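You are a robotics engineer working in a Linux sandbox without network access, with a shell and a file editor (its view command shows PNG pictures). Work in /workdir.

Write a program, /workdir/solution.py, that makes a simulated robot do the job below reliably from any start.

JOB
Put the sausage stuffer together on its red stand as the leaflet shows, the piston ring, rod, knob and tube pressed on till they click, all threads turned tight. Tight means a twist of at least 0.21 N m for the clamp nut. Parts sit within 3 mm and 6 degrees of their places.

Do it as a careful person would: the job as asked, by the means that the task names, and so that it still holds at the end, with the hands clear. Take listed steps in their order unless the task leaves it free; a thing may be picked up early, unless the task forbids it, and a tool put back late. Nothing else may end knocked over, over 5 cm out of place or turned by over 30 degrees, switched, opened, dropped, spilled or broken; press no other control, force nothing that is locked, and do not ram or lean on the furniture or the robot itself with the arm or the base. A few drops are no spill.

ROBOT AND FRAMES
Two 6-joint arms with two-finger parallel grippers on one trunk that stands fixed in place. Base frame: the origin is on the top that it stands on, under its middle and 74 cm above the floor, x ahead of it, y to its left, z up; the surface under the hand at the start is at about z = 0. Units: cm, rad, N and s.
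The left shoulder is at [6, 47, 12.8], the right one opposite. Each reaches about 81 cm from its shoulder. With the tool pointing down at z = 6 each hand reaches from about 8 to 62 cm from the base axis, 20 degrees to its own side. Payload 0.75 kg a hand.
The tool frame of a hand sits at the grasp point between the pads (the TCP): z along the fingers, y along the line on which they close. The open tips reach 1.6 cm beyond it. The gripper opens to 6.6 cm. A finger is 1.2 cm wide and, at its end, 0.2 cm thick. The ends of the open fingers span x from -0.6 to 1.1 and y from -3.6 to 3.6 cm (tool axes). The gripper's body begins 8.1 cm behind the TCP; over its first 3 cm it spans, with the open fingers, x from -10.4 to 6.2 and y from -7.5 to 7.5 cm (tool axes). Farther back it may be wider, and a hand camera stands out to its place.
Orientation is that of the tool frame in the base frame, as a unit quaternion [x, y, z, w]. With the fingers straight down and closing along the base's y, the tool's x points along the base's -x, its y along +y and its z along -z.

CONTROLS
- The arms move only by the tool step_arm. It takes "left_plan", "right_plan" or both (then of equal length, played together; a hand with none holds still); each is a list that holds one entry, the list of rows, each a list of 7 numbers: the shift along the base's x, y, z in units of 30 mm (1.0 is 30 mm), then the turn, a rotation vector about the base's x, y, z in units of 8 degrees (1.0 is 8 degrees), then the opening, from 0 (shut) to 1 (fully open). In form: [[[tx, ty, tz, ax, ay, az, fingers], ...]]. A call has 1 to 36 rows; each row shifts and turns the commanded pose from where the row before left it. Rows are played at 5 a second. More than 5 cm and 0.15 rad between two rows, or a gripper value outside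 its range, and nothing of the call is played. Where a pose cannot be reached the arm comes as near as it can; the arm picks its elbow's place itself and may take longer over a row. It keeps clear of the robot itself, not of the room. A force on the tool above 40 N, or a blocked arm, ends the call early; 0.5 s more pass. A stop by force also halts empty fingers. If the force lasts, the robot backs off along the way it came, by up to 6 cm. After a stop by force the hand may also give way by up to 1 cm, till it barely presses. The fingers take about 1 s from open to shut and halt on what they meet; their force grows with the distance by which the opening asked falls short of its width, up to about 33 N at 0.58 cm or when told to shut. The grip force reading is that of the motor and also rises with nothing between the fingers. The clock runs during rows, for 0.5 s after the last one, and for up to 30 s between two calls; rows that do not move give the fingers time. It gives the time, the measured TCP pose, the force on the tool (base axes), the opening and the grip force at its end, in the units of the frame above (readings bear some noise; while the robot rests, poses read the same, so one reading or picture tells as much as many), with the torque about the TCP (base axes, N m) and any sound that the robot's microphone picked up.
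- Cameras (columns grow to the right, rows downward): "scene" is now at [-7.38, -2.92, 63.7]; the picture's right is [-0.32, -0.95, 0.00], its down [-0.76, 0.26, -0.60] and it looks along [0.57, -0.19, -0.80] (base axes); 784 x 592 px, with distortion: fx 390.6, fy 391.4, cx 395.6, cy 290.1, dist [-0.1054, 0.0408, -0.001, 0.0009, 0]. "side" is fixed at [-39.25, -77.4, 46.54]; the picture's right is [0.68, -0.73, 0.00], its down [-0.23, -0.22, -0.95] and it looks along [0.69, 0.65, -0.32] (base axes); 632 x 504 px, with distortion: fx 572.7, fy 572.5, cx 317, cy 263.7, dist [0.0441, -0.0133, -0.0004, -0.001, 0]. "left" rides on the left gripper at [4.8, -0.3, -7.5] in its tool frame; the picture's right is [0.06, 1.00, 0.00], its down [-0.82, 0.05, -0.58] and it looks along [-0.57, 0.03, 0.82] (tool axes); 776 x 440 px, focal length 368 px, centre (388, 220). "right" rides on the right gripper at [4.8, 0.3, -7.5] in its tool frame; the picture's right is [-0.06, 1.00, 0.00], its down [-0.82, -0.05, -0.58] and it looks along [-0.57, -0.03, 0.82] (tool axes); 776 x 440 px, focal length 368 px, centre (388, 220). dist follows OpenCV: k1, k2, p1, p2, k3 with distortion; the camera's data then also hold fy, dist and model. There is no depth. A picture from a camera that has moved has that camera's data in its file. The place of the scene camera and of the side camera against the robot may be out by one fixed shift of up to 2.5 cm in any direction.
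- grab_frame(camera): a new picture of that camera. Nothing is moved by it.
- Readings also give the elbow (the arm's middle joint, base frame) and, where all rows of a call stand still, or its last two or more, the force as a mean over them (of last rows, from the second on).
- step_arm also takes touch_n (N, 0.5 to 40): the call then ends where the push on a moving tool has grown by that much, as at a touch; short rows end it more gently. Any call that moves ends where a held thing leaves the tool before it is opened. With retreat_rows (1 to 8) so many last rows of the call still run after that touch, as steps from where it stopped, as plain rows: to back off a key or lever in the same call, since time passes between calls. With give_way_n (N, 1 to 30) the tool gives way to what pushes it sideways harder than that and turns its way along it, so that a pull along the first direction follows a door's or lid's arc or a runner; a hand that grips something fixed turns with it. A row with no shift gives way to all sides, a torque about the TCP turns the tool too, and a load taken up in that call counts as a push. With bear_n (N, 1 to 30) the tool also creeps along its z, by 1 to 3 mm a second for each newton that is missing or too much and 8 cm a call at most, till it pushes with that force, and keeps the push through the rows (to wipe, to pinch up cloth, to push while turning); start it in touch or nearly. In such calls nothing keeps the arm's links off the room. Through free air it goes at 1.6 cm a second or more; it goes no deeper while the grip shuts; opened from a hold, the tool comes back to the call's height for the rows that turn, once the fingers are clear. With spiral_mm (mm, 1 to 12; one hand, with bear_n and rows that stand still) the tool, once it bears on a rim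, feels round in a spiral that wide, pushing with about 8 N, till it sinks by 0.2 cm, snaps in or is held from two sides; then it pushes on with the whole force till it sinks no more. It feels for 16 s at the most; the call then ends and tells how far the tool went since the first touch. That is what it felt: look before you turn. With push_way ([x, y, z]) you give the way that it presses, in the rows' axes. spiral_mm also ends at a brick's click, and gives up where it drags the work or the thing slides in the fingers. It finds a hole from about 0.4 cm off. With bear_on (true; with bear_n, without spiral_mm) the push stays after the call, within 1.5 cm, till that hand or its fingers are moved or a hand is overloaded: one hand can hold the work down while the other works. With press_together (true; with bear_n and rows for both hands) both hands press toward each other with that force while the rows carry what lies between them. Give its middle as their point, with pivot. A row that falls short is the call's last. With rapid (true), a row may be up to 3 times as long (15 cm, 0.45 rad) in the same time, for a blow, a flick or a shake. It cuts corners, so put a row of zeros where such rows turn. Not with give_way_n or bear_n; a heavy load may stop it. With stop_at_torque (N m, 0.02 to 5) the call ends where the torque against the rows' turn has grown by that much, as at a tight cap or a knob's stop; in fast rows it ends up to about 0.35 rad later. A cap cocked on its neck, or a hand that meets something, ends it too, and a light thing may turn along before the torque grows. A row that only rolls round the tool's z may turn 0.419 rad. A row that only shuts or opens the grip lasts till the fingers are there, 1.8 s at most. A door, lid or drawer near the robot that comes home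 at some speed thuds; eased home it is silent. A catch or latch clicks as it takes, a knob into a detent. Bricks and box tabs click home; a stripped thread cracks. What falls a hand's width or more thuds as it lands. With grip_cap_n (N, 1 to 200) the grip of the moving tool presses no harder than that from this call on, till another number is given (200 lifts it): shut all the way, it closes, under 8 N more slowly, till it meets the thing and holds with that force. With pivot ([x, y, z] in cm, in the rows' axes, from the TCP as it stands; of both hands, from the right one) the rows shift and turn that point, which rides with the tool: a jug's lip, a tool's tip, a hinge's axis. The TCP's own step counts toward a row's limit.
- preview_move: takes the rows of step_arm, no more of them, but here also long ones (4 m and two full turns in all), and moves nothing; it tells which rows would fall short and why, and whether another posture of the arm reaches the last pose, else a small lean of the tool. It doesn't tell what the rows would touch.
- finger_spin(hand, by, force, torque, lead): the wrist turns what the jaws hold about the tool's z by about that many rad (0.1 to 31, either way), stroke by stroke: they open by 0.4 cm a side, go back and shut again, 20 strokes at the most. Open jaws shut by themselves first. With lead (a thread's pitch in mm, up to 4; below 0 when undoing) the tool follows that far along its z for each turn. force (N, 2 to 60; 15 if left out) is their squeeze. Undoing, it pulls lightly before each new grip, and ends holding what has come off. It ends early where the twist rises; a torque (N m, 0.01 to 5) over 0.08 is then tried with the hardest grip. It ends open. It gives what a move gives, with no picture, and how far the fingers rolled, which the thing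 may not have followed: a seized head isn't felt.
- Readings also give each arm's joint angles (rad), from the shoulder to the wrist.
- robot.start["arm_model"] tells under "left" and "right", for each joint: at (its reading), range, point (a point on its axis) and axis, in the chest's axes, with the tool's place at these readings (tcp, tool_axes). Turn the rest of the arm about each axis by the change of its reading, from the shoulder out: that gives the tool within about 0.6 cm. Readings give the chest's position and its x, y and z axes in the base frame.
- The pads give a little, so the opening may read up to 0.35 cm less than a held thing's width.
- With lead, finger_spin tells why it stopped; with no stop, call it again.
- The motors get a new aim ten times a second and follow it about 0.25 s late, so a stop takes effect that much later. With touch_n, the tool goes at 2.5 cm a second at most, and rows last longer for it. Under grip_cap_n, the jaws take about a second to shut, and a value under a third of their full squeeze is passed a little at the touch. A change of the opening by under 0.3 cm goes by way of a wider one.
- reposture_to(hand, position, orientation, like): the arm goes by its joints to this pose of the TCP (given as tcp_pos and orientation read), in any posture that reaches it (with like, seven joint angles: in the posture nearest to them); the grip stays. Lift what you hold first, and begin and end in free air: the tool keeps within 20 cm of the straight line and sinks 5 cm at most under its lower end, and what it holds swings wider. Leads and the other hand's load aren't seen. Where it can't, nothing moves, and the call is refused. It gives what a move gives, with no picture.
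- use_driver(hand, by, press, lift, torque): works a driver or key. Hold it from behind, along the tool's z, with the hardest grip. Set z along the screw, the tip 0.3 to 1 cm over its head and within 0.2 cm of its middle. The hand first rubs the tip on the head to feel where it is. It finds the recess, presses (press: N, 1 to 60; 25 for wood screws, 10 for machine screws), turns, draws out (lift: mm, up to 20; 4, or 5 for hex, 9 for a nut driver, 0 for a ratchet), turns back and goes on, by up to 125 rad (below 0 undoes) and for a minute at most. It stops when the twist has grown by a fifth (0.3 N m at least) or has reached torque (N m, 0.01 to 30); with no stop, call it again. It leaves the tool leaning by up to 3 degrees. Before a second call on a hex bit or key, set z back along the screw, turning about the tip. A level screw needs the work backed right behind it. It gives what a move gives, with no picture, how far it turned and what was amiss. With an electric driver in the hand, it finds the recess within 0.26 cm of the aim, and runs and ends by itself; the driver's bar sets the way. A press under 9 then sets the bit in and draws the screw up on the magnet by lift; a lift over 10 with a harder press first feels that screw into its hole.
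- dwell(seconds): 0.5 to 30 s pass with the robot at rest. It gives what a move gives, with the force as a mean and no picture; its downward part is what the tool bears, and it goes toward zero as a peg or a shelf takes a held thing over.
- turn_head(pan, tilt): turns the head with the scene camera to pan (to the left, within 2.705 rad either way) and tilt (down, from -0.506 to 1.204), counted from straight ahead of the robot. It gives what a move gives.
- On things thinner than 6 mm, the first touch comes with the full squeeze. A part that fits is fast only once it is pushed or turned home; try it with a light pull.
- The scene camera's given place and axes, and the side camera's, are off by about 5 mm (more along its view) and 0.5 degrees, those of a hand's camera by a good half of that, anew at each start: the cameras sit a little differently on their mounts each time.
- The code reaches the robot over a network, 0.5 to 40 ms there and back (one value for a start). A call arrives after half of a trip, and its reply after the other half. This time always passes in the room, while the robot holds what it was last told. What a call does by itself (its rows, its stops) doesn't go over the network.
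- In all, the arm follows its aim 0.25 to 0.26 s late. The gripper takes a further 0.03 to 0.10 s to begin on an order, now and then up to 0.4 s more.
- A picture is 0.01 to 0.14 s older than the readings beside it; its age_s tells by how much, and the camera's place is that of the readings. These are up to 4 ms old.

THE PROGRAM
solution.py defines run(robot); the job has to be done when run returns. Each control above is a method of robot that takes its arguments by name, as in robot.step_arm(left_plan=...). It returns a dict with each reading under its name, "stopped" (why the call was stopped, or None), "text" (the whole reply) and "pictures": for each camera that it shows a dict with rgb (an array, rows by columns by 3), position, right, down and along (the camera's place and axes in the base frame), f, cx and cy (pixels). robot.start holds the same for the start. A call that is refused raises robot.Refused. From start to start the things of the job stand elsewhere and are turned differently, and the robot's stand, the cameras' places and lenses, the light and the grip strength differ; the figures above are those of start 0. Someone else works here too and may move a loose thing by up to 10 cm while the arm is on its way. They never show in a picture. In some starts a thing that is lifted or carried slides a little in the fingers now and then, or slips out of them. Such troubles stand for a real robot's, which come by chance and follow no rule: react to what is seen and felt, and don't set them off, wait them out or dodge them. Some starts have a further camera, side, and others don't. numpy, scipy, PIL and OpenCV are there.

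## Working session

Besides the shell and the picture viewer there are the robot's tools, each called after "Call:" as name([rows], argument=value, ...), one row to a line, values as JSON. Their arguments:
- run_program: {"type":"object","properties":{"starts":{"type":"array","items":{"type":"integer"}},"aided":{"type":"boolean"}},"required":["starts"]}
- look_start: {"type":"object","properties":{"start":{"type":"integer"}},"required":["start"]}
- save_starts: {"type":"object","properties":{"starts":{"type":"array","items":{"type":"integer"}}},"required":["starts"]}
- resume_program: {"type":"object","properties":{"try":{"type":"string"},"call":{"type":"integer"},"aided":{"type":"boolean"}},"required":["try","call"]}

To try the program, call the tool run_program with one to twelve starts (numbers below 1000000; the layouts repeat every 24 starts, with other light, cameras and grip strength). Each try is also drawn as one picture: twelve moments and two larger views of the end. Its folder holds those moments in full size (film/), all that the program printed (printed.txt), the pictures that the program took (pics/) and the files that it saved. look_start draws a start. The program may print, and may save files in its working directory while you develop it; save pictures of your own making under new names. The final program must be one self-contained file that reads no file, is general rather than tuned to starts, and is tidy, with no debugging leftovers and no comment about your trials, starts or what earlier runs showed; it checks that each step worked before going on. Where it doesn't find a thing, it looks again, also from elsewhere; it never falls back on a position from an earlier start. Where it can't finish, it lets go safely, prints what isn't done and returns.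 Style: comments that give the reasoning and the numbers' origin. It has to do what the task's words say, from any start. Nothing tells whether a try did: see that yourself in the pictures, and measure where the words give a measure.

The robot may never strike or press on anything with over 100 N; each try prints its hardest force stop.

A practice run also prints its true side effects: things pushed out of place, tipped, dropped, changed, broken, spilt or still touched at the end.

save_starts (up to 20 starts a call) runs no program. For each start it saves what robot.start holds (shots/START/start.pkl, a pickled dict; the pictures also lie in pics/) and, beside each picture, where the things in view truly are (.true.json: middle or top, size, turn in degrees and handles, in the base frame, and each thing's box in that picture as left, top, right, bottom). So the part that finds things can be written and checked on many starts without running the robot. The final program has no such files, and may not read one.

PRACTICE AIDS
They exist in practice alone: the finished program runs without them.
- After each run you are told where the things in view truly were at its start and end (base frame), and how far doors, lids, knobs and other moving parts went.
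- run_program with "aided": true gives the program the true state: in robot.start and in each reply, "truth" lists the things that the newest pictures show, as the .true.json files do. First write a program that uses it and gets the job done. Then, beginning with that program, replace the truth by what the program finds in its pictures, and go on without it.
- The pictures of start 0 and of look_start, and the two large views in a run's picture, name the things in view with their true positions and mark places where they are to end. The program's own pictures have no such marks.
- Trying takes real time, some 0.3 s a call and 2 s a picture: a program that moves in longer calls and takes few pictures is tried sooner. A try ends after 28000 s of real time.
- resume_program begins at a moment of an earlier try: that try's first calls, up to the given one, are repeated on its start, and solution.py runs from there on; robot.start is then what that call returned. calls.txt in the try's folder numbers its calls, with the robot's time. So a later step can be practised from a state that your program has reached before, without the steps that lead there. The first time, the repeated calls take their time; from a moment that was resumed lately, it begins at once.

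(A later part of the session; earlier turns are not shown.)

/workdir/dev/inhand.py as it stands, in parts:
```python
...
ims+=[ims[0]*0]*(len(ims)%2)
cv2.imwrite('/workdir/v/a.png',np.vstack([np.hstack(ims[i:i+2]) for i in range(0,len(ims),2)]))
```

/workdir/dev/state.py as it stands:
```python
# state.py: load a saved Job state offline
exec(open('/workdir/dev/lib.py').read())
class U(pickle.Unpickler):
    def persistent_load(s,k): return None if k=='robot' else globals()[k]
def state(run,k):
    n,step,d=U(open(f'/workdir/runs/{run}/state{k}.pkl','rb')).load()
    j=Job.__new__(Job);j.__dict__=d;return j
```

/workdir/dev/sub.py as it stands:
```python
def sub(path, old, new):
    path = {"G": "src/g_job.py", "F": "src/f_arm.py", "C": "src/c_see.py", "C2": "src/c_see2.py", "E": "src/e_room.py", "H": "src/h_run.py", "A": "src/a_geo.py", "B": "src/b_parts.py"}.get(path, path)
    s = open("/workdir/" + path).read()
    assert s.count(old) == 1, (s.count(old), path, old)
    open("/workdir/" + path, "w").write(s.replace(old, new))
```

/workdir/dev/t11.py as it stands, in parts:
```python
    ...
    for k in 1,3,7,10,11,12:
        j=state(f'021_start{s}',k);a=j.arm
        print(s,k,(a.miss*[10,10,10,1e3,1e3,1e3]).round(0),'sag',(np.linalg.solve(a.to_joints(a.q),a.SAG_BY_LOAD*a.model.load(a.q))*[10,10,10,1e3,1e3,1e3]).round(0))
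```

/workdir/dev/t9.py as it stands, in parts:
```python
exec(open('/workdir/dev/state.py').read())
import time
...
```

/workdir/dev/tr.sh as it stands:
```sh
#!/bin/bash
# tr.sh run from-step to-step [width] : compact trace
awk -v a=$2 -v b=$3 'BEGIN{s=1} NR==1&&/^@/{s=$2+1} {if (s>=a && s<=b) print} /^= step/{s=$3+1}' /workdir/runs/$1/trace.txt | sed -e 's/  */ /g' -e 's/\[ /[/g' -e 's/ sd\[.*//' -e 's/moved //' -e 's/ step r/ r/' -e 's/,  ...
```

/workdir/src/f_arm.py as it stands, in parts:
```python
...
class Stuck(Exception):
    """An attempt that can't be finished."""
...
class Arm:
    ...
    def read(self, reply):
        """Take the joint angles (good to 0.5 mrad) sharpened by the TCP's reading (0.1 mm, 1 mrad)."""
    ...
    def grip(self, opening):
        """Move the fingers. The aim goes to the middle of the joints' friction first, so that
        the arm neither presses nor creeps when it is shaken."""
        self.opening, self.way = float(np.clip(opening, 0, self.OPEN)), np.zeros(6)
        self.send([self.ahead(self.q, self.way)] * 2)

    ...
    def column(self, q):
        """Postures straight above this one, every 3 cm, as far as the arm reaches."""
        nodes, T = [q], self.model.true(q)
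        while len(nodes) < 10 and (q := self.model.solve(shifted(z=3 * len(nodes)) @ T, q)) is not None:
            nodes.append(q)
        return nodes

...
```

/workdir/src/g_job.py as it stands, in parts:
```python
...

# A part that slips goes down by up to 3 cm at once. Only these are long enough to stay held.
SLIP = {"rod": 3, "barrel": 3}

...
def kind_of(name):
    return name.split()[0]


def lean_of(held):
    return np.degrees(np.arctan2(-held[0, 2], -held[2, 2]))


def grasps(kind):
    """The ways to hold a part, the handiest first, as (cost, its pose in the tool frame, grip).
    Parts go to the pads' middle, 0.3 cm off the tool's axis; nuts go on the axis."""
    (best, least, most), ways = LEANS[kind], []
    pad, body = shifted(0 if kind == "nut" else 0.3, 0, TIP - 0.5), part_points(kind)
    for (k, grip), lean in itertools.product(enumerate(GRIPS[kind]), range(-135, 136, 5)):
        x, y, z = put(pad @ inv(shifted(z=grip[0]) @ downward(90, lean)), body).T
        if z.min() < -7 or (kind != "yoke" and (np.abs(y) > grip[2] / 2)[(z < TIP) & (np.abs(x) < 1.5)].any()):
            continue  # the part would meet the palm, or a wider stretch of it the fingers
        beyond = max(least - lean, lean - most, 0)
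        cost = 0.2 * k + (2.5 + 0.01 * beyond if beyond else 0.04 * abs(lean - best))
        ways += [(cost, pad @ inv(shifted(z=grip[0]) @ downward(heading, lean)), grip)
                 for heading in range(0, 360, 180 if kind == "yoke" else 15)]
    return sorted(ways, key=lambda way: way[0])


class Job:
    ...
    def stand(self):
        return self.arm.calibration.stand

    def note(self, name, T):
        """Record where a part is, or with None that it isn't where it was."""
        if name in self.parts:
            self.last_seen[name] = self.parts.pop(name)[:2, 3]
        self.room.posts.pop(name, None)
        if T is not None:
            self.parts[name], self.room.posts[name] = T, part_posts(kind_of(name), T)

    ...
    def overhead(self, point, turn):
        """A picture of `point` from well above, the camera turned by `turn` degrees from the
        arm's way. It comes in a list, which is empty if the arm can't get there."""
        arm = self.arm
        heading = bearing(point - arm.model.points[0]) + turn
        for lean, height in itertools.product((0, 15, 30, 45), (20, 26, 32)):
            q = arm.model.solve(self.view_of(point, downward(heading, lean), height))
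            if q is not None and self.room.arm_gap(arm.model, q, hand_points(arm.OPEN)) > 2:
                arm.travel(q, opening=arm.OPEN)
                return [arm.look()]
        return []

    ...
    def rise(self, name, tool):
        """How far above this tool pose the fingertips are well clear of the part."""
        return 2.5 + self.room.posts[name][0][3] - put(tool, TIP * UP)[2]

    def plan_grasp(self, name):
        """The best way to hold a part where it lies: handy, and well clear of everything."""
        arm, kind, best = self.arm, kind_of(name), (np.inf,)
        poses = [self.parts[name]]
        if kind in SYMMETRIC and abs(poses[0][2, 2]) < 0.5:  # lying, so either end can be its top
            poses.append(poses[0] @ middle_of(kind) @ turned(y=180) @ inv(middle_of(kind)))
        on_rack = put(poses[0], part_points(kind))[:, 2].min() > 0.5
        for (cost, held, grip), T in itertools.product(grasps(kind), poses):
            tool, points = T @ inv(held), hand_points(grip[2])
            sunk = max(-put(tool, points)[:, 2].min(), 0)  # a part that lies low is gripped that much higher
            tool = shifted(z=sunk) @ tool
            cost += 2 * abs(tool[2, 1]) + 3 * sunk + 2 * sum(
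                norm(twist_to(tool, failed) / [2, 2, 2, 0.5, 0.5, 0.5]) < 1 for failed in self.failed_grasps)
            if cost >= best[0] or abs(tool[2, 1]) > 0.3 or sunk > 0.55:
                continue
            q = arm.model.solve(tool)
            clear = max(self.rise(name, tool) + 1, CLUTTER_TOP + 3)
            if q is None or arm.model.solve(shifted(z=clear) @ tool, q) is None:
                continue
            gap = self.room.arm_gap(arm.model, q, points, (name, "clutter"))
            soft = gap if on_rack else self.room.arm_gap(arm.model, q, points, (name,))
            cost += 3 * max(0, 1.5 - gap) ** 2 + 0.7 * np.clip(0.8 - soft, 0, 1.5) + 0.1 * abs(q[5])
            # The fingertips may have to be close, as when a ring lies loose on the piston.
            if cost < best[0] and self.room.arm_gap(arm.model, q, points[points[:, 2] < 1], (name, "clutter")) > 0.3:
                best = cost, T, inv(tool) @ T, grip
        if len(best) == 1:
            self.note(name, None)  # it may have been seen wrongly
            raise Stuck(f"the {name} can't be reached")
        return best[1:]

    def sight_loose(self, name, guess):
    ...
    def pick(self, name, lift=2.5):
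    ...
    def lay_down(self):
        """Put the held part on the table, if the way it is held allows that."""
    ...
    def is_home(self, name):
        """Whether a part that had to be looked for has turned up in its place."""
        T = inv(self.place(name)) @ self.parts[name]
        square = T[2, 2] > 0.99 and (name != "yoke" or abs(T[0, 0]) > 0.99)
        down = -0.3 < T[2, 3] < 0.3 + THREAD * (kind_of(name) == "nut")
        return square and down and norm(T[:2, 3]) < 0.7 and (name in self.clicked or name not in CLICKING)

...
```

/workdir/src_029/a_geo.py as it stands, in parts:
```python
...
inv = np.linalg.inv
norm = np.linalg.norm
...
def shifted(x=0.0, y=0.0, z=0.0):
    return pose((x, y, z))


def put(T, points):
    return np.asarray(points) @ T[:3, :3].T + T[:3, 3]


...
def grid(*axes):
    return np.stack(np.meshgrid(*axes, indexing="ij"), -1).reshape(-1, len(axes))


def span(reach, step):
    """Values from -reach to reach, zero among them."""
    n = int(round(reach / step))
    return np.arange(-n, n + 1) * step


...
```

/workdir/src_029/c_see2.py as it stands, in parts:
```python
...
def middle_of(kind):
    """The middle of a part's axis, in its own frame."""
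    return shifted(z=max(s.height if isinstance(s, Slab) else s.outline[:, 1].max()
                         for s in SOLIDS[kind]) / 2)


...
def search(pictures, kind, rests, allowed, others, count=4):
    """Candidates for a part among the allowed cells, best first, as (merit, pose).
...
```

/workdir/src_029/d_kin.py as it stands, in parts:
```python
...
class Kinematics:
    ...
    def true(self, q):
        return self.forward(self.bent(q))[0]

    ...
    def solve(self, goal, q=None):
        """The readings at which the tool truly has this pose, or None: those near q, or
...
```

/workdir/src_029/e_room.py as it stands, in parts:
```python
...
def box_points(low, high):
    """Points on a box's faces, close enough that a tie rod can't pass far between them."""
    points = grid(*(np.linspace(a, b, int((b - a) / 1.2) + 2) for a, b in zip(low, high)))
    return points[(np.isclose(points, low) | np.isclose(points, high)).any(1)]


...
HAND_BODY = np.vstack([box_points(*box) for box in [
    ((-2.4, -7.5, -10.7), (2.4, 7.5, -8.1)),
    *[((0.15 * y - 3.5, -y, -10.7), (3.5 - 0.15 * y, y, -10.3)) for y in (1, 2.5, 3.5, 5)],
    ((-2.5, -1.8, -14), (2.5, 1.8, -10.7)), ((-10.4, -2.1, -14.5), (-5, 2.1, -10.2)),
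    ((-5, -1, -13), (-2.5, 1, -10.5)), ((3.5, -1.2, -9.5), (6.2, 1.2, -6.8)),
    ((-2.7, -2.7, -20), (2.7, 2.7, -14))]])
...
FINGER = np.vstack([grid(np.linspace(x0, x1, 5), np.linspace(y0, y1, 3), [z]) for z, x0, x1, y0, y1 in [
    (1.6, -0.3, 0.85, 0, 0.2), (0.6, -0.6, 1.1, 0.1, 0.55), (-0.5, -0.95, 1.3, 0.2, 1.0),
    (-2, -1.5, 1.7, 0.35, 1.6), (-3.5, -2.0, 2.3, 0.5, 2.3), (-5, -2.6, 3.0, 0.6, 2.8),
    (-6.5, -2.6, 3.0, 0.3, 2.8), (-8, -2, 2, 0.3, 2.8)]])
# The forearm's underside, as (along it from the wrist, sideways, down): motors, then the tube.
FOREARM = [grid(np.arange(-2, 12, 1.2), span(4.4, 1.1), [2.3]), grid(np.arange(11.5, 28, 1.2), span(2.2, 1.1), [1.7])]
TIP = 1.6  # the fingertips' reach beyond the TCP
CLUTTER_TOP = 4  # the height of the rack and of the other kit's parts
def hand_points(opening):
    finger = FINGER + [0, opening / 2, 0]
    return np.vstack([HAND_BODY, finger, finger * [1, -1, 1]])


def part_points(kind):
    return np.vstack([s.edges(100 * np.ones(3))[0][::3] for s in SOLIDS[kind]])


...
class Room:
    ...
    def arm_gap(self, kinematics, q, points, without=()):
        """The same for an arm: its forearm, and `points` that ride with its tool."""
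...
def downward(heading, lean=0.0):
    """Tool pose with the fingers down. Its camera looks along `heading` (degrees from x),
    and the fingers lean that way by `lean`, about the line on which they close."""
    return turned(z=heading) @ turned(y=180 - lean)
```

Call:
resume_program(try="031_start178", call=52)

```text
start 178: the program ran to its end; ended at 96 s after 0 calls; force stops 0; side effects: none; picture: runs/035_start178/film.png
truly, at the start (base frame, cm): base seal middle [30.9, -43.6, 2.0], turned 93.0 degrees; stuffer barrel middle [37.5, 4.6, 6.3], turned 179.0 degrees; piston middle [46.9, 4.6, 1.7], turned 31.0 degrees; yoke bar middle [27.0, -31.5, 0.6], turned -9.0 degrees; guide bush middle [20.3, -20.2, 1.0], turned 171.0 degrees; piston ring middle [40.2, -43.0, 2.1], turned 93.0 degrees; push rod middle [47.7, -42.6, 8.3], turned 93.0 degrees; clamp nut middle [18.6, -12.6, 0.8], turned 112.0 degrees; clamp nut middle [30.4, -6.1, 0.8], turned -166.0 degrees; palm knob middle [12.4, -0.2, 1.7], turned 1.0 degrees; stuffing tube middle [44.0, -23.0, 1.2], turned -58.0 degrees; walnut base middle [32.4, 46.7, 5.7], turned -90.0 degrees; candle cup middle [45.4, 39.2, 1.6], turned 90.0 degrees; leaflet middle [62.3, 46.7, 13.3], turned -90.0 degrees; parts rest middle [38.7, -43.1, 1.9], turned 3.0 degrees; candle middle [36.9, 72.0, 4.4], turned 90.0 degrees
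truly, at the end (base frame, cm): base seal middle [35.9, -15.9, 4.9], turned 133.0 degrees; stuffer barrel middle [37.5, 4.6, 6.3], turned 179.0 degrees; piston middle [46.8, 6.3, 1.7], turned 46.0 degrees; yoke bar middle [27.0, -31.5, 0.6], turned -9.0 degrees; guide bush middle [20.3, -20.2, 1.0], turned 171.0 degrees; piston ring middle [40.2, -43.0, 2.1], turned 93.0 degrees; push rod middle [47.7, -42.6, 8.3], turned 93.0 degrees; clamp nut middle [18.6, -12.6, 0.8], turned 112.0 degrees; clamp nut middle [30.4, -6.1, 0.8], turned -166.0 degrees; palm knob middle [12.4, -0.2, 1.7], turned 1.0 degrees; stuffing tube middle [44.0, -23.0, 1.2], turned -58.0 degrees; knobbly antler crown middle [46.9, 16.5, 1.3], turned 90.0 degrees; antler sleeve middle [39.4, 16.5, 1.7], turned -170.0 degrees; antler sleeve middle [32.4, 16.5, 1.7], turned 140.0 degrees; drip pan middle [43.4, 24.7, 0.6], turned 90.0 degrees; drip pan middle [34.4, 24.7, 0.6], turned 90.0 degrees
t: 95.6
left_tcp_pos: [39.69, 46.99, 30.63]
left_orientation: [0.002, 1.0, -0.001, -0.004]
left_force: [0.8, 0.8, 0.4]
left_ft_torque: [0.03, -0.04, -0.02]
left_gripper_width: 6.6
left_finger_force: 0.1
left_joint angles: [0.0, -0.037, 0.0, 1.351, 0.002, 1.838, -0.003]
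left_elbow: [10.9, 47.0, 43.0]
right_tcp_pos: [46.84, 3.93, 3.7]
right_orientation: [-0.651, 0.674, 0.255, 0.237]
right_force: [3.9, 3.6, -0.9]
right_ft_torque: [-0.06, -0.1, 0.01]
right_gripper_width: 0.0
right_finger_force: 25.2
right_joint angles: [0.745, 0.89, 0.0, 0.958, 0.675, 0.897, -1.117]
right_elbow: [25.9, -28.7, 27.09]
right joints allow a turn about the tool's z of: [4.189, -1.92]
chest position: [-0.01, 0.01, 12.81]
chest axes: [[1.0, 0.0, 0.0], [0.0, 1.0, 0.0], [0.0, 0.0, 1.0]]
head pan, tilt: [-0.164, 1.07]
```

```bash
cd /workdir; cat > dev/t1.py <<'EOF'
exec(open('/workdir/dev/state.py').read())
import json
j=state('032_start178',3);m=j.arm.model;room=j.room
print(j.parts['piston'][:3,3], j.stand[:3,3])
q=np.array([0.745,0.89,0.958,0.675,0.897,-1.117]);T=m.true(q);print(T, put(T,[.3,0,1.1]))
print(room.arm_gap(m,q,hand_points(4.2),['piston','clutter']))
T2,held,g=j.plan_grasp('piston');tool=T2@inv(held);print(tool,lean_of(held),g,m.solve(tool),room.arm_gap(m,m.solve(tool),hand_points(4.2),['piston','clutter']))
ims=[cv2.imread(f'/workdir/runs/031_start178/pics/{n:03d}_right.png') for n in (49,55)]
ims+=[cv2.imread('/workdir/runs/032_start178/pics/'+f) for f in sorted(os.listdir('/workdir/runs/032_start178/pics')) if f.endswith('png') and 80<int(f[:3])<90][:2]
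print([f for f in sorted(os.listdir('/workdir/runs/032_start178/pics')) if f.endswith('png') and 70<int(f[:3])<100])
cv2.imwrite('/workdir/v/a.png',np.vstack([np.hstack(ims[:2]),np.hstack(ims[2:])]))
EOF
python dev/t1.py; dev/tr.sh 032_start178 4 4 200 | head -12;  dev/tr.sh 030_start154 4 4 200 2>/dev/null| head -3; dev/tr.sh 029_start154 4 4 220 | head -30
```

```text
[47.67  4.14 -0.  ] [ 36.51 -16.15   0.  ]
[[-0.   -1.   -0.   47.45]
 [-0.76 -0.    0.65  3.53]
 [-0.65  0.   -0.76  3.37]
 [ 0.    0.    0.    1.  ]] [47.45  4.01  2.33]
0.6975384549887309
[[-0.   -1.    0.   47.67]
 [-0.76  0.    0.64  3.66]
 [-0.64 -0.   -0.76  3.63]
 [ 0.    0.    0.    1.  ]] 40.000000000000014 (2.6, 2.22, 4.2) [ 0.75  0.9   0.93  0.66  0.91 -1.1 ] 0.7321625065213233
['085_right.png', '091_right.png', '097_right.png']
> pick [piston 2.5]
 #70 t146.6 r17 p[47.08 3.96 13.52] F[-16.7 -14.4 -2.3] Mz0.19 q6 -0.922 w4.2 g0.1 
 #71 t147.3 r1 p[47.26 4.16 13.57] F[-18.2 -16.4 -4.1] Mz-0.17 q6 -0.92 w4.2 g0.0 
 #72 t148.7 r4 p[47.11 4.12 13.63] F[16.4 13.9 0.9] Mz0.18 q6 -0.915 w4.2 g0.0 
 settled [0.9 0.56 1.48]
 #73 t150.6 r7 p[46.97 4.12 7.55] F[4.1 2.5 4.5] Mz0.21 q6 -1.044 w4.2 g0.1 
 #74 pic truth [(piston [11.0 20.38 1.7] 0 31.0)]
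 fit confirm piston share 0.73 mm[-1.09 -0.48 -1.09] deg[0.21 -0.11 -0.04] at[10.87 20.34 -0.11] axis[-0.11 -0.31]
 #75 t151.8 r2 p[46.89 3.98 5.26] F[3.7 3.3 4.0] Mz0.24 q6 -1.079 w4.2 g0.1 
 settled [-0.51 0.08 -1.67]
 #76 t152.9 r3 p[46.91 4.0 3.94] F[3.6 2.6 3.9] Mz0.23 q6 -1.105 w4.2 g0.1 
 #77 t153.9 r2 p[46.91 4.03 4.09] F[-9.8 -7.7 -2.1] Mz-0.19 q6 -1.105 w2.08 g32.7 
> pick [piston 2.5]
 #73 t145.4 r15 p[47.02 3.88 13.61] F[-16.2 -15.5 -1.9] Mz0.2 q6 -0.904 w4.2 g0.0 
 #74 t146.1 r1 p[47.13 4.05 13.69] F[-10.2 -9.9 -0.5] Mz0.07 q6 -0.922 w4.2 g0.1 
 #75 t147.6 r5 p[47.35 4.19 13.45] F[4.0 4.0 5.4] Mz0.16 q6 -0.909 w4.2 g0.0 
 #76 t149.4 r6 p[47.02 4.33 13.39] F[3.7 2.7 5.5] Mz0.15 q6 -0.916 w4.2 g0.0 
 #77 t151.1 r6 p[46.87 4.05 13.41] F[-3.3 -3.5 1.8] Mz0.06 q6 -0.925 w4.2 g0.1 
 settled [-0.89 -0.41 -0.36]
 #78 t152.8 r6 p[46.81 4.08 7.38] F[3.4 3.5 3.7] Mz0.2 q6 -1.028 w4.2 g0.1 
 #79 pic truth [(piston [11.0 20.38 1.7] 0 31.0)]
 fit confirm piston share 0.79 mm[-0.61 -0.46 -1.08] deg[0.17 -0.31 -0.11] at[10.9 20.36 -0.1 ] axis[-0.28 -0.23]
 #80 t154.0 r2 p[46.84 3.92 5.25] F[3.5 3.2 4.2] Mz0.22 q6 -1.079 w4.2 g0.0 
 #81 t155.7 r6 p[46.86 3.92 5.14] F[3.8 3.9 3.8] Mz0.21 q6 -1.065 w4.2 g0.2 
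 #82 t157.4 r6 p[46.95 3.98 5.58] F[3.3 3.9 4.1] Mz0.23 q6 -1.066 w4.2 g0.1 
 settled [0.33 -0.21 1.82]
 #83 t158.6 r3 p[46.98 4.01 3.86] F[0.5 0.9 3.6] Mz0.14 q6 -1.094 w4.2 g0.1 
 #84 t160.0 r2 p[47.03 4.03 3.99] F[-4.7 -3.9 -1.9] Mz-0.03 q6 -1.086 w3.78 g32.4 
 #85 t161.0 r2 p[47.0 4.03 4.01] F[-5.9 -5.6 -3.0] Mz-0.21 q6 -1.086 w4.2 g0.1 
mount piston: the piston could not be gripped
> hunt [piston]
 #86 t164.6 r14 p[37.47 -6.16 20.24] F[11.1 13.5 2.9] Mz0.0 q6 0.058 w6.6 g0.1 
 #87 pic truth [(piston [11.2 20.38 1.7] 0 31.0)]
 search piston in 1: 0.76[47.2 4.8 -0. ]z1.0 0.41[46.5 3.5 2.7]z-0.5 0.33[46.2 3.9 3.4]z-1.0
> pick [piston 2.5]
 #88 t175.8 r23 p[47.26 3.45 13.28] F[-16.5 -15.3 -3.4] Mz0.19 q6 2.316 w4.2 g0.0 
 #89 t176.5 r1 p[47.36 3.5 13.2] F[-18.5 -17.8 -5.0] Mz-0.13 q6 2.32 w4.2 g0.1 
 #90 t177.9 r4 p[47.59 3.49 13.8] F[20.5 19.4 2.7] Mz0.1 q6 2.323 w4.2 g0.0 
 #91 t179.2 r4 p[47.53 3.67 13.47] F[22.5 19.9 3.6] Mz0.15 q6 2.32 w4.2 g0.0 
 #92 t180.5 r4 p[47.53 3.33 13.3] F[22.8 20.5 3.8] Mz0.13 q6 2.306 w4.2 g0.1 
 #93 t181.9 r4 p[47.35 3.37 13.66] F[21.9 18.7 2.9] Mz0.16 q6 2.307 w4.2 g0.1 
 #94 t183.2 r4 p[47.3 3.76 13.69] F[20.3 19.0 3.2] Mz0.17 q6 2.33 w4.2 g0.0 Traceback (most recent call last):
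  File "/workdir/dev/t1.py", line 11, in <module>
    cv2.imwrite('/workdir/v/a.png',np.vstack([np.hstack(ims[:2]),np.hstack(ims[2:])]))
                                   ~~~~~~~~~^^^^^^^^^^^^^^^^^^^^^^^^^^^^^^^^^^^^^^^^^
    return _nx.concatenate(arrs, 0, dtype=dtype, casting=casting)
           ~~~~~~~~~~~~~~~^^^^^^^^^^^^^^^^^^^^^^^^^^^^^^^^^^^^^^^
ValueError: all the input array dimensions except for the concatenation axis must match exactly, but along dimension 1, the array at index 0 has size 1552 and the array at index 1 has size 776
```

View /workdir/v/a.png

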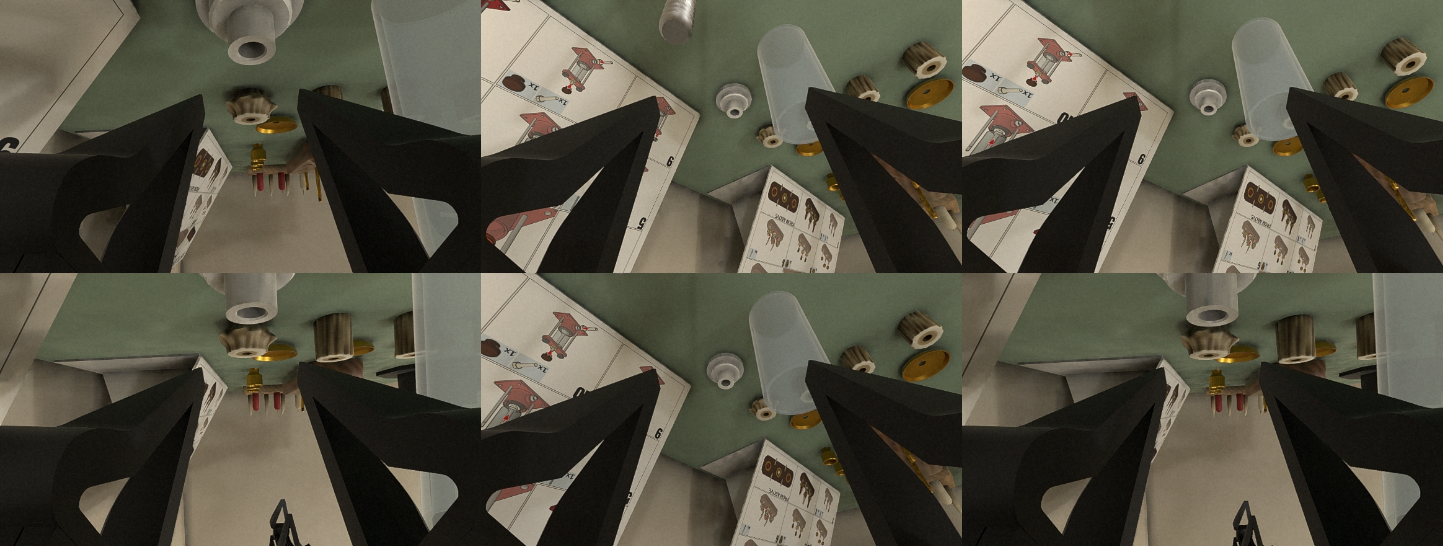

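```bash
cd /workdir; cat src/b_parts.py | sed -n 1,53p; cat > dev/moves.py <<'EOF'
import glob,pickle,numpy as np,re,os
NAMES={'base seal':'seal','stuffer barrel':'barrel','piston':'piston','yoke bar':'yoke','guide bush':'bush','piston ring':'ring','push rod':'rod','clamp nut':'nut','palm knob':'knob','stuffing tube':'tube'}
n=0
for d in sorted(glob.glob('/workdir/runs/0[123]*')):
    if not os.path.exists(d+'/trace.txt'): continue
    T=open(d+'/trace.txt').read()
    if 'step 19' not in T: continue
    n+=1
    L=T.split('\n')
    parts=next((l for l in L if l.startswith("{'")),None)
    for i,l in enumerate(L):
        m=re.match(r'mount (.*): the .* has been moved',l)
        if m and parts:
            p=np.array(eval(parts)[m[1]][:2])
            s=[x for x in L[i:i+60] if x.strip().startswith('search')]
            q=None
            for k,x in enumerate(L[i:i+200]):
                if x.startswith('> pick'): break
                if x.strip().startswith('search'): q=x
            q=np.array(re.search(r'\[(.*?)\]',q)[1].split()[:2],float) if q and '[' in q else p
            print(d[-12:],m[1],p,q,np.round(np.linalg.norm(q-p),1),'reach',np.round(np.linalg.norm(p-[6,-47])),np.round(np.linalg.norm(q-[6,-47])))
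print(n)
EOF
python dev/moves.py; ls shots | wc -l
```

```text
# ---------------------------------------------------------------- the kit

# All sizes were measured by fitting these outlines to close-up pictures from many sides.
# A part's origin is the middle of its underside, z its axis. The stand's origin is on the
# table under the cup, with the spout towards -x and the tie rods along y.
TIE_ROD_Y, TIE_ROD_TOP = 5.41, 20.76
SPOUT = shifted(z=3.0) @ turned(y=-90)

SOLIDS = {
    "stand": [
        Slab(4.97, 7.48, 0.2, 0.6),
        Lathe([(3.606, 0.6), (3.606, 6.38), (3.247, 6.38), (3.247, 4.6), (1.144, 4.6), (0, 4.6)],
              blind=[0]),
        Lathe([(1.54, 3), (1.54, 5.26), (1.064, 5.26), (1.064, 6.555), (0.65, 6.555), (0.65, 3.5)],
              SPOUT, blind=[0, 5]),
        *[Lathe([(0.39, 0.6), (0.39, TIE_ROD_TOP), (0, TIE_ROD_TOP)], shifted(y=y), blind=[0])
          for y in (-TIE_ROD_Y, TIE_ROD_Y)],
        *[Lathe([(0.476, 0.6), (0.476, 0.975), (0, 0.975)], shifted(x, y))
          for x in (-3.72, 3.72) for y in (-6.22, 6.22)]],
    "seal": [Lathe([(2.09, 0), (2.99, 0), (2.99, 0.5), (2.09, 0.5), (2.09, 0)], blind=[4])],
    "piston": [Lathe([(0, 0), (2.615, 0), (2.615, 0.85), (1.99, 0.85), (1.99, 1.66), (1.11, 1.66),
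                      (1.11, 3.4), (0.6, 3.4), (0.6, 1.5)], blind=[8])],
    "ring": [Lathe([(2.05, 0), (2.592, 0), (2.592, 0.7), (2.05, 0.7), (2.05, 0)], blind=[4])],
    "rod": [Lathe([(0, 0), (0.485, 0), (0.607, 0.12), (0.607, 14.88), (0.485, 15), (0, 15)], blind=[3])],
    "barrel": [Lathe([(2.68, 0), (3.01, 0), (3.01, 12.5), (2.68, 12.5), (2.68, 0)], blind=[0, 4])],
    "yoke": [
        Slab(7.1, 1.98, 1.2, 1.15),  # its edges are rounded, and show half a mm below its top
        *[Lathe([(r, 1.15), (0, 1.15)], shifted(x))
          for x, r in ((0, 1.05), (TIE_ROD_Y, 0.47), (-TIE_ROD_Y, 0.47))]],
    "bush": [Lathe([(0, 0), (0.9, 0), (0.9, 1.14), (1.5, 1.14), (1.5, 2), (0.64, 2), (0.64, 0)],
                   blind=[6])],
    "nut": [Lathe([(0, 0), (0.835, 0), (0.835, 0.56), (1.44, 0.56), (1.44, 1.6), (0.39, 1.6),
                   (0.39, 0)], blind=[6])],
    "knob": [Lathe([(0, 0), (1.4, 0), (1.4, 1.6), (2.2, 1.6), (2.2, 2.67), (1.0, 3.3),
                    (0, 3.35)], blind=[5])],
    "tube": [Lathe([(0, 0), (1.58, 0), (1.58, 1.6), (1.4, 1.6), (0.9, 2.8), (0.78, 10), (0, 10)],
                   blind=[3, 4])],
}
SYMMETRIC = "seal", "ring", "rod", "barrel", "yoke"  # the same either way up


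def finger_corners(opening, side):
    """Corners of a finger's outline in the tool frame, fitted to pictures at four openings:
    the tip's two corners, and a point up the inner and up the outer edge."""
    corners = np.array([(0.85, 0.02, 1.6), (-0.165, 0, 1.57), (-2.156, 0.552, -4), (1.587, 1.572, -2)])
    return (corners + [0, opening / 2, 0]) * [1, side, 1]


def finger_edges(opening):
    fingers = [finger_corners(opening, side) for side in (-1, 1)]
    return [Wires([c[[i, j]] for c in fingers for i, j in ((0, 1), (1, 2), (0, 3))], 16)]


024_start104 knob [ 40.6 -20. ] [ 40.6 -20. ] 0.0 reach 44.0 44.0
024_start108 knob [20.1 -2.4] [20.1 -2.4] 0.0 reach 47.0 47.0
024_start110 nut 2 [ 22.1 -22.4] [ 22.1 -22.4] 0.0 reach 29.0 29.0
025_start102 bush [45.8  6.1] [45.8  6.1] 0.0 reach 66.0 66.0
025_start102 bush [45.8  6.1] [45.8  6.1] 0.0 reach 66.0 66.0
025_start112 bush [46.2  4.8] [46.2  4.8] 0.0 reach 66.0 66.0
025_start112 tube [ 49.8 -31.7] [ 49.8 -31.7] 0.0 reach 46.0 46.0
025_start118 nut 2 [34.1  9.8] [34.1  9.8] 0.0 reach 63.0 63.0
025_start118 nut 2 [34.1  9.8] [34.1  9.8] 0.0 reach 63.0 63.0
025_start119 piston [27.5 -4.8] [27.5 -4.8] 0.0 reach 47.0 47.0
025_start119 barrel [17.  -1.2] [17.  -1.2] 0.0 reach 47.0 47.0
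026_start120 knob [ 26.7 -16.1] [ 26.7 -16.1] 0.0 reach 37.0 37.0
026_start120 knob [ 26.7 -16.1] [ 26.7 -16.1] 0.0 reach 37.0 37.0
027_start134 knob [ 10.3 -18.1] [  6.9 -12.1] 6.9 reach 29.0 35.0
030_start161 nut 1 [30.  -3.8] [35.3 -1.7] 5.7 reach 49.0 54.0
032_start178 nut 1 [31.  -6.4] [24.8 -1.1] 8.2 reach 48.0 50.0
50
28
```

```bash
cd /workdir; rm -rf src_032; cp -r src src_032; python - <<'EOF'
exec(open('/workdir/dev/sub.py').read())
sub("E",'''    """Points on a box's faces, close enough that a tie rod can't pass far between them."""
    points = grid(*(np.linspace(a, b, int((b - a) / 1.2) + 2) for a, b in zip(low, high)))''','''    """Points on a box's faces, so close that a tie rod between them is within 0.25 cm of one."""
    points = grid(*(np.linspace(a, b, int((b - a) / 0.9) + 2) for a, b in zip(low, high)))''')
sub("E",'''# The forearm's underside, as (along it from the wrist, sideways, down): motors, then the tube.
FOREARM = [grid(np.arange(-2, 12, 1.2), span(4.4, 1.1), [2.3]), grid(np.arange(11.5, 28, 1.2), span(2.2, 1.1), [1.7])]''','''# The forearm, as (along it from the wrist, sideways, down): its motors, then its tube.
FOREARM = [box_points((-2, -4.4, -2.3), (12, 4.4, 2.3)), box_points((11.5, -2.2, -1.7), (28, 2.2, 1.7))]''')
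sub("F",'''        """Postures straight above this one, every 3 cm, as far as the arm reaches."""
        nodes, T = [q], self.model.true(q)
        while len(nodes) < 10 and (q := self.model.solve(shifted(z=3 * len(nodes)) @ T, q)) is not None:
            nodes.append(q)
        return nodes''','''        """Postures above this one, every 3 cm: straight up while the arm reaches, then lifted at the shoulder."""
        nodes, T = [q], self.model.true(q)
        while len(nodes) < 10 and (q := self.model.solve(shifted(z=3 * len(nodes)) @ T, q)) is not None:
            nodes.append(q)
        return nodes + [nodes[-1] - [0, 0.05 * k, 0, 0, 0, 0] for k in range(1, 11 - len(nodes))]''')
EOF
cat > dev/t1.py <<'EOF'
exec(open('/workdir/dev/state.py').read())
import time
print(len(HAND_BODY),len(FINGER),[len(f) for f in FOREARM])
j=state('032_start178',3);m=j.arm.model;room=j.room
print(m.limits)
q=np.array([0.719,0.841,1.058,1.066,0.798,-1.45]);pts=hand_points(4.2)
t=time.time()
for _ in range(100): g=room.arm_gap(m,q,pts,['piston','clutter'])
print(g,(time.time()-t)*10,'ms')
t=time.time();T2,held,g=j.plan_grasp('piston');tool=T2@inv(held);print(time.time()-t,tool,lean_of(held),g,m.solve(tool),room.arm_gap(m,m.solve(tool),hand_points(4.2),['piston','clutter']))
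EOF
python dev/t1.py; grep -h "step 19" runs/030_*/trace.txt | head -3
```

```text
1656 120 [634, 384]
[[-3.05  3.05]
 [-1.82  1.22]
 [ 0.03  3.11]
 [-3.05  3.05]
 [-1.83  2.2 ]
 [-3.05  3.05]]
0.8335461480453178 0.8136582374572754 ms
5.8549346923828125 [[ 0.    1.    0.   47.67]
 [ 0.82 -0.    0.57  3.26]
 [ 0.57  0.   -0.82  3.33]
 [ 0.    0.    0.    1.  ]] -35.00000000000001 (2.6, 2.22, 4.2) [0.76 0.92 0.86 0.54 0.98 2.15] 0.794303026205494
= step 19 ('leave',) done at call 448 cpu55
= step 19 ('leave',) done at call 493 cpu56
= step 19 ('leave',) done at call 574 cpu59
```

```bash
cd /workdir; python - <<'EOF'
exec(open('/workdir/dev/sub.py').read())
sub("E",'box_points((11.5, -2.2, -1.7), (28, 2.2, 1.7))','box_points((11.5, -2.5, -2.5), (28, 2.5, 2.5))')
sub("G",'''            clear = max(self.rise(name, tool) + 1, CLUTTER_TOP + 3)
            if q is None or arm.model.solve(shifted(z=clear) @ tool, q) is None:''','''            if q is None or arm.model.solve(shifted(z=self.rise(name, tool) + 1) @ tool, q) is None:''')
EOF
cat > dev/reach.py <<'EOF'
exec(open('/workdir/dev/state.py').read())
import time
half=int(sys.argv[1]);N=int(sys.argv[2])
STEP={'piston':4,'barrel':7,'yoke':8,'bush':9,'nut 1':10,'nut 2':12,'knob':17,'tube':18}
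rng=np.random.default_rng(half)
for s in range(144+half,168,2):
    run=('029' if s<156 else '030')+f'_start{s}'
    for name,k in STEP.items():
        for trial in range(N+1):
            j=state(run,k-1);m=j.arm.model;room=j.room
            T=j.parts[name]
            if trial:
                r0=max(p[2] for p in room.posts[name])
                for _ in range(100):
                    a=rng.uniform(0,7);T2=shifted(*rng.uniform(4,10)*np.array([np.cos(a),np.sin(a)]))@T
                    if room.gap(put(T2,part_points(kind_of(name))),[name])>1.0: break
                T=T2;j.note(name,T)
            reach=norm((T@middle_of(kind_of(name)))[:2,3]-m.points[0,:2])
            if reach<55 and T[0,3]<46 and reach>24: print(s%24,name,trial,'near',flush=True);continue
            try:
                T2,held,g=j.plan_grasp(name);tool=T2@inv(held);q=m.solve(tool)
                gap=room.arm_gap(m,q,hand_points(g[2]),[name,'clutter'])
                print(s%24,name,trial,'ok',T[:2,3].round(1),f'reach {reach:.0f} lean {lean_of(held):.0f} tilt {np.degrees(np.arccos(-tool[2,2])):.0f} gap {gap:.2f}',flush=True)
            except Stuck: print(s%24,name,trial,'FAIL',T[:2,3].round(1),f'reach {reach:.0f}',flush=True)
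EOF
(OMP_NUM_THREADS=1 timeout 560 python dev/reach.py 0 0 > v/r0.txt &  OMP_NUM_THREADS=1 timeout 560 python dev/reach.py 1 0 > v/r1.txt; wait); cat v/r0.txt v/r1.txt | grep -c near;  cat v/r0.txt v/r1.txt | grep -v near | sort -n | awk '!/tilt 0 gap [1-5]/'
```

```text
129
0 barrel 0 ok [42.1 -3.7] reach 56 lean 20 tilt 20 gap 3.66
0 nut 1 0 ok [35.8  6.3] reach 61 lean 10 tilt 10 gap 4.58
0 tube 0 ok [ 47.8 -33. ] reach 39 lean -55 tilt 41 gap 1.89
1 barrel 0 ok [26.5  7.2] reach 58 lean 20 tilt 20 gap 5.00
2 tube 0 ok [ 49.2 -29.2] reach 42 lean -55 tilt 43 gap 1.28
2 yoke 0 ok [ 12.8 -30.8] reach 18 lean -5 tilt 5 gap 1.03
4 barrel 0 ok [46.9 -3.6] reach 60 lean 20 tilt 20 gap 5.00
4 nut 2 0 ok [44.9  5.5] reach 65 lean 20 tilt 20 gap 2.09
5 barrel 0 ok [39.3  3.6] reach 61 lean 20 tilt 20 gap 5.00
6 barrel 0 ok [ 46.5 -16.7] reach 51 lean 20 tilt 20 gap 1.71
6 bush 0 ok [46.4  5.8] reach 66 lean 35 tilt 35 gap 1.59
6 knob 0 ok [38.9 -2.7] reach 55 lean -5 tilt 5 gap 1.36
6 tube 0 ok [ 48.8 -24.3] reach 44 lean -70 tilt 30 gap 1.75
7 barrel 0 ok [42.   6.1] reach 64 lean 25 tilt 25 gap 4.63
8 barrel 0 ok [37.  6.] reach 61 lean 20 tilt 20 gap 5.00
8 bush 0 ok [28.5  8.5] reach 60 lean 5 tilt 5 gap 1.55
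8 nut 2 0 ok [22.8  9.5] reach 59 lean 5 tilt 5 gap 5.00
9 barrel 0 ok [31.6  2. ] reach 55 lean 20 tilt 20 gap 4.86
10 barrel 0 ok [37.6  4.9] reach 61 lean 20 tilt 20 gap 5.00
10 piston 0 FAIL [46.9  4.8] reach 66
10 tube 0 ok [ 48.6 -20.5] reach 45 lean -70 tilt 30 gap 1.01
11 bush 0 ok [47.7 -2.2] reach 61 lean -35 tilt 35 gap 1.37
11 knob 0 ok [46.9  8.1] reach 69 lean 40 tilt 40 gap 2.13
12 bush 0 ok [38.9  3.6] reach 60 lean 10 tilt 10 gap 3.12
12 tube 0 ok [ 47.6 -34. ] reach 39 lean -70 tilt 30 gap 1.39
13 bush 0 ok [ 47.2 -11.5] reach 54 lean 5 tilt 5 gap 1.38
14 barrel 0 ok [39.6  1.5] reach 59 lean 20 tilt 20 gap 5.00
16 barrel 0 ok [ 46.8 -19.3] reach 49 lean 20 tilt 20 gap 2.15
16 bush 0 ok [46.2  4.6] reach 65 lean 20 tilt 20 gap 1.22
16 tube 0 ok [ 49.9 -31.8] reach 41 lean -70 tilt 25 gap 1.64
17 bush 0 ok [41.5  1.4] reach 60 lean -25 tilt 25 gap 1.40
18 knob 0 ok [35.7  8.8] reach 63 lean 15 tilt 15 gap 1.58
20 barrel 0 ok [40.9  6.1] reach 64 lean 25 tilt 25 gap 4.95
21 piston 0 ok [29.9  6.3] reach 58 lean 5 tilt 5 gap 2.76
22 nut 1 0 ok [44.8 -5.1] reach 57 lean 15 tilt 15 gap 1.43
22 nut 2 0 ok [34.6  9.6] reach 63 lean 15 tilt 15 gap 1.75
23 knob 0 ok [41.3  2.5] reach 61 lean 15 tilt 15 gap 1.39
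23 nut 1 0 ok [33.9  7. ] reach 61 lean 10 tilt 10 gap 2.44
```

```bash
cd /workdir; (OMP_NUM_THREADS=1 timeout 575 python dev/reach.py 0 2 > v/r0.txt &  OMP_NUM_THREADS=1 timeout 575 python dev/reach.py 1 2 > v/r1.txt; wait); cat v/r0.txt v/r1.txt | grep -vE " 0 (near|ok|FAIL)" > v/r.txt; wc -l < v/r.txt; grep -c near v/r.txt; cat v/r.txt | sort -n | awk '/FAIL/ || /gap 0/ || /tilt [5-9][0-9]/'
```

```text
384
241
1 yoke 1 ok [  7.9 -32. ] reach 15 lean 50 tilt 50 gap 0.53
6 bush 2 FAIL [50.2 14.2] reach 76
10 piston 1 FAIL [48.   9.4] reach 70
10 piston 2 FAIL [47.1  9.2] reach 70
11 bush 1 ok [50.  -6.3] reach 60 lean 10 tilt 10 gap 0.95
11 bush 2 FAIL [48.8  3.2] reach 66
23 tube 2 ok [ 46.6 -17.2] reach 46 lean -70 tilt 29 gap 0.81
```

```bash
cd /workdir; cat > dev/reach2.py <<'EOF'
exec(open('/workdir/dev/state.py').read())
half=int(sys.argv[1])
STEP={'piston':4,'barrel':7,'bush':9,'nut 2':12,'knob':17}
seen={}
for s in range(144,168):
    run=('029' if s<156 else '030')+f'_start{s}'
    j=state(run,3);key=(j.stand[0,3]>33.4,j.stand[1,3]>-18.3)
    seen.setdefault(key,[]).append(run)
for key in sorted(seen):
    if key[1]!=half: continue
    run=seen[key][0];print(key,len(seen[key]),run)
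    for name,k in STEP.items():
        rows=[]
        for x in (47.5,43):
            row=[]
            for y in (10,5,0,-5):
                j=state(run,k-1);m=j.arm.model;room=j.room
                c=min([np.array([a,b,0]) for a in (35.9,30.9) for b in (-20.78,-15.78)],key=lambda c:norm(c-j.stand[:3,3]));off=j.stand[:3,3]-c
                for n,T in list(j.parts.items()):
                    if T[2,3]<1 : j.note(n,None)
                j.note(name,shifted(x+off[0],y+off[1]))
                try:
                    T2,held,g=j.plan_grasp(name);tool=T2@inv(held);q=m.solve(tool)
                    row.append(f"{lean_of(held):4.0f}/{room.arm_gap(m,q,hand_points(g[2]),[name,'clutter']):.1f}")
                except Stuck: row.append('    FAIL')
            rows.append(' '.join(row))
        print(f'{name:7s}',' | '.join(rows),'foot',round(room.leaflet_foot,1),flush=True)
EOF
(OMP_NUM_THREADS=1 timeout 575 python dev/reach2.py 0 > v/r0.txt &  OMP_NUM_THREADS=1 timeout 575 python dev/reach2.py 1 > v/r1.txt; wait); cat v/r0.txt v/r1.txt
```

```text
(np.False_, np.False_) 1 030_start158
piston    50/0.3  -40/0.8  -25/0.7   -5/0.7 |   30/2.1   20/1.3   10/2.1    0/2.3 foot 47.4
barrel    45/1.9   35/2.2   25/2.2   20/2.2 |   35/3.5   25/4.9   20/5.0   20/5.0 foot 47.4
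bush      60/-0.0  -50/0.4  -25/0.3   -5/0.3 |   30/1.9  -20/1.6   10/1.3    0/1.4 foot 47.4
nut 2     50/-0.4   40/0.1   30/0.1   15/0.1 |   30/2.0   25/1.5   15/1.6    0/1.3 foot 47.4
knob      60/-0.0   40/0.5  -25/0.5   -5/0.5 |   35/2.4   25/1.4   10/1.4    0/1.6 foot 47.4
(np.True_, np.False_) 6 029_start144
piston    35/3.0   25/1.5   20/1.4   10/1.8 |   30/2.6   20/1.6   10/2.5    0/1.9 foot 51.8
barrel    45/2.2   35/4.4   25/5.0   20/5.0 |   35/4.1   25/5.0   20/5.0   20/3.0 foot 51.8
bush      35/2.1   25/1.2   20/1.4  -20/1.4 |   30/3.5   20/1.6   -5/1.8    0/1.4 foot 51.8
nut 2     35/1.9   30/2.7   25/1.4   15/1.1 |   30/1.6   15/1.7   10/1.8    5/1.5 foot 51.8
knob      35/2.1   25/1.3  -20/1.4   15/1.3 |   30/1.8   20/1.6   10/1.5    0/1.6 foot 51.8
(np.False_, np.True_) 12 029_start145
piston    50/0.2  -50/0.7  -50/0.7   -5/0.6 |   35/1.3   30/1.6   10/1.4    0/1.8 foot 48.2
barrel    45/1.6   35/2.1   25/2.1   20/2.1 |   40/2.8   25/4.4   20/5.0   20/4.4 foot 48.2
bush      60/-0.1   60/0.4   60/0.4  -10/0.2 |   40/2.0   35/1.5   30/1.4    5/1.3 foot 48.2
nut 2     50/-0.5   45/0.0   55/0.1     FAIL |   40/2.1   35/1.5   30/1.2   15/1.4 foot 48.2
knob      60/-0.1  -50/0.5   60/0.6  -10/0.4 |   40/2.0  -35/1.4   15/1.0    5/1.5 foot 48.2
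(np.True_, np.True_) 5 029_start150
piston    40/1.5   40/1.8   20/1.3   10/1.5 |   30/1.7  -20/1.7   10/1.4    0/1.7 foot 53.0
barrel    45/2.8   35/3.7   25/5.0   20/3.9 |   35/3.0   25/4.5   20/3.0   20/1.3 foot 53.0
bush     -45/2.2   40/1.4  -35/1.4   20/1.2 |  -30/1.9  -20/1.7   20/1.4    5/0.9 foot 53.0
nut 2     50/1.5   45/1.5   40/1.4   20/1.0 |   30/1.8   20/1.3   25/2.1  -45/1.4 foot 53.0
knob      50/2.7   45/1.8   40/1.6   20/1.5 |  -30/1.9   25/1.5   15/1.3    5/1.1 foot 53.0
```

```bash
cd /workdir; python - <<'EOF'
exec(open('/workdir/dev/sub.py').read())
sub("G",'''        x, y, z = put(pad @ inv(shifted(z=grip[0]) @ downward(90, lean)), body).T
''','''        # A leaning finger's corner dips by up to 0.3 cm, too near the step under the piston's boss.
        spot = shifted(z=grip[0] + 0.3 * (kind == "piston" and k == 0) * abs(np.sin(np.radians(2 * lean))))
        x, y, z = put(pad @ inv(spot @ downward(90, lean)), body).T
''')
sub("G",'''        ways += [(cost, pad @ inv(shifted(z=grip[0]) @ downward(heading, lean)), grip)''','''        ways += [(cost, pad @ inv(spot @ downward(heading, lean)), grip)''')
sub("G",'''    def plan_grasp(self, name):
        """The best way to hold a part where it lies: handy, and well clear of everything."""
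        arm, kind, best = self.arm, kind_of(name), (np.inf,)
''','''    def plan_grasp(self, name, without=()):
        """The best way to hold a part where it lies, handy and well clear of all but the named
        things: (cost, its pose, that in the tool frame, grip). With no way there is only the cost."""
        arm, kind, best = self.arm, kind_of(name), (np.inf,)
        soft_things, hard_things = (name, *without), (name, *without, "clutter")
''')
sub("G",'''            gap = self.room.arm_gap(arm.model, q, points, (name, "clutter"))
            soft = gap if on_rack else self.room.arm_gap(arm.model, q, points, (name,))
''','''            gap = self.room.arm_gap(arm.model, q, points, [name, *without, "clutter"])
            soft = gap if on_rack else self.room.arm_gap(arm.model, q, points, [name, *without])
''')
sub("G",'''        soft_things, hard_things = (name, *without), (name, *without, "clutter")
''','')
sub("G",'''            if cost < best[0] and self.room.arm_gap(arm.model, q, points[points[:, 2] < 1], (name, "clutter")) > 0.3:
                best = cost, T, inv(tool) @ T, grip
        if len(best) == 1:
            self.note(name, None)  # it may have been seen wrongly
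            raise Stuck(f"the {name} can't be reached")
        return best[1:]
''','''            if cost < best[0] and self.room.arm_gap(arm.model, q, points[points[:, 2] < 1], [name, *without, "clutter"]) > 0.3:
                best = cost, T, inv(tool) @ T, grip
        return best

    def make_room(self, name):
        """Put a loose neighbour aside if that gains more than a fresh grip costs."""
        cost = self.plan_grasp(name)[0]
        near = [other for other, T in self.parts.items() if other != name and not self.is_home(other)
                and norm((T - self.parts[name])[:2, 3]) < 15]
        if cost > REGRIP and near:
            freed, other = min((self.plan_grasp(name, [other])[0], other) for other in near)
            if freed + REGRIP < cost:
                self.pick(other)
                self.lay_down()
''')
sub("G",'''        arm = self.arm
        T, held, (z, width, opening) = self.plan_grasp(name)
''','''        arm, (cost, *plan) = self.arm, self.plan_grasp(name)
        if cost == np.inf:
            self.note(name, None)  # it may have been seen wrongly
            raise Stuck(f"the {name} can't be reached")
        T, held, (z, width, opening) = plan
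''')
sub("G",'''        cost = 0.2 * k + (2.5 + 0.01 * beyond''','''        cost = 0.2 * k + (REGRIP + 0.01 * beyond''')
sub("G",'''
# A part that slips goes down''','''REGRIP = 2.5  # the cost of putting a part down and gripping it anew: more than any lean within its range

# A part that slips goes down''')
EOF
cat > dev/reach3.py <<'EOF'
exec(open('/workdir/dev/state.py').read())
half=int(sys.argv[1])
STEP={'seal':3,'ring':5,'rod':6,'piston':4,'barrel':7,'yoke':8,'bush':9,'nut 1':10,'nut 2':12,'knob':17,'tube':18}
for s in range(144+half,168,2):
    run=('029' if s<156 else '030')+f'_start{s}'
    for name,k in STEP.items():
        j=state(run,k-1)
        b=j.plan_grasp(name);cost=b[0]
        if cost>REGRIP:
            near=[o for o,T in j.parts.items() if o!=name and not j.is_home(o) and norm((T-j.parts[name])[:2,3])<15]
            print(s%24,name,round(cost,1),round(lean_of(b[2])) if len(b)>1 else None,[(o,round(float(j.plan_grasp(name,[o])[0]),1)) for o in near],flush=True)
EOF
(OMP_NUM_THREADS=1 timeout 575 python dev/reach3.py 0 > v/r0.txt &  OMP_NUM_THREADS=1 timeout 575 python dev/reach3.py 1 > v/r1.txt; wait); cat v/r0.txt v/r1.txt
```

```text
10 piston inf None [('barrel', 1.5)]
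14 tube 2.8 -95 []
22 tube 2.5 -50 []
3 tube 2.7 -85 []
9 knob 2.8 -15 []
```

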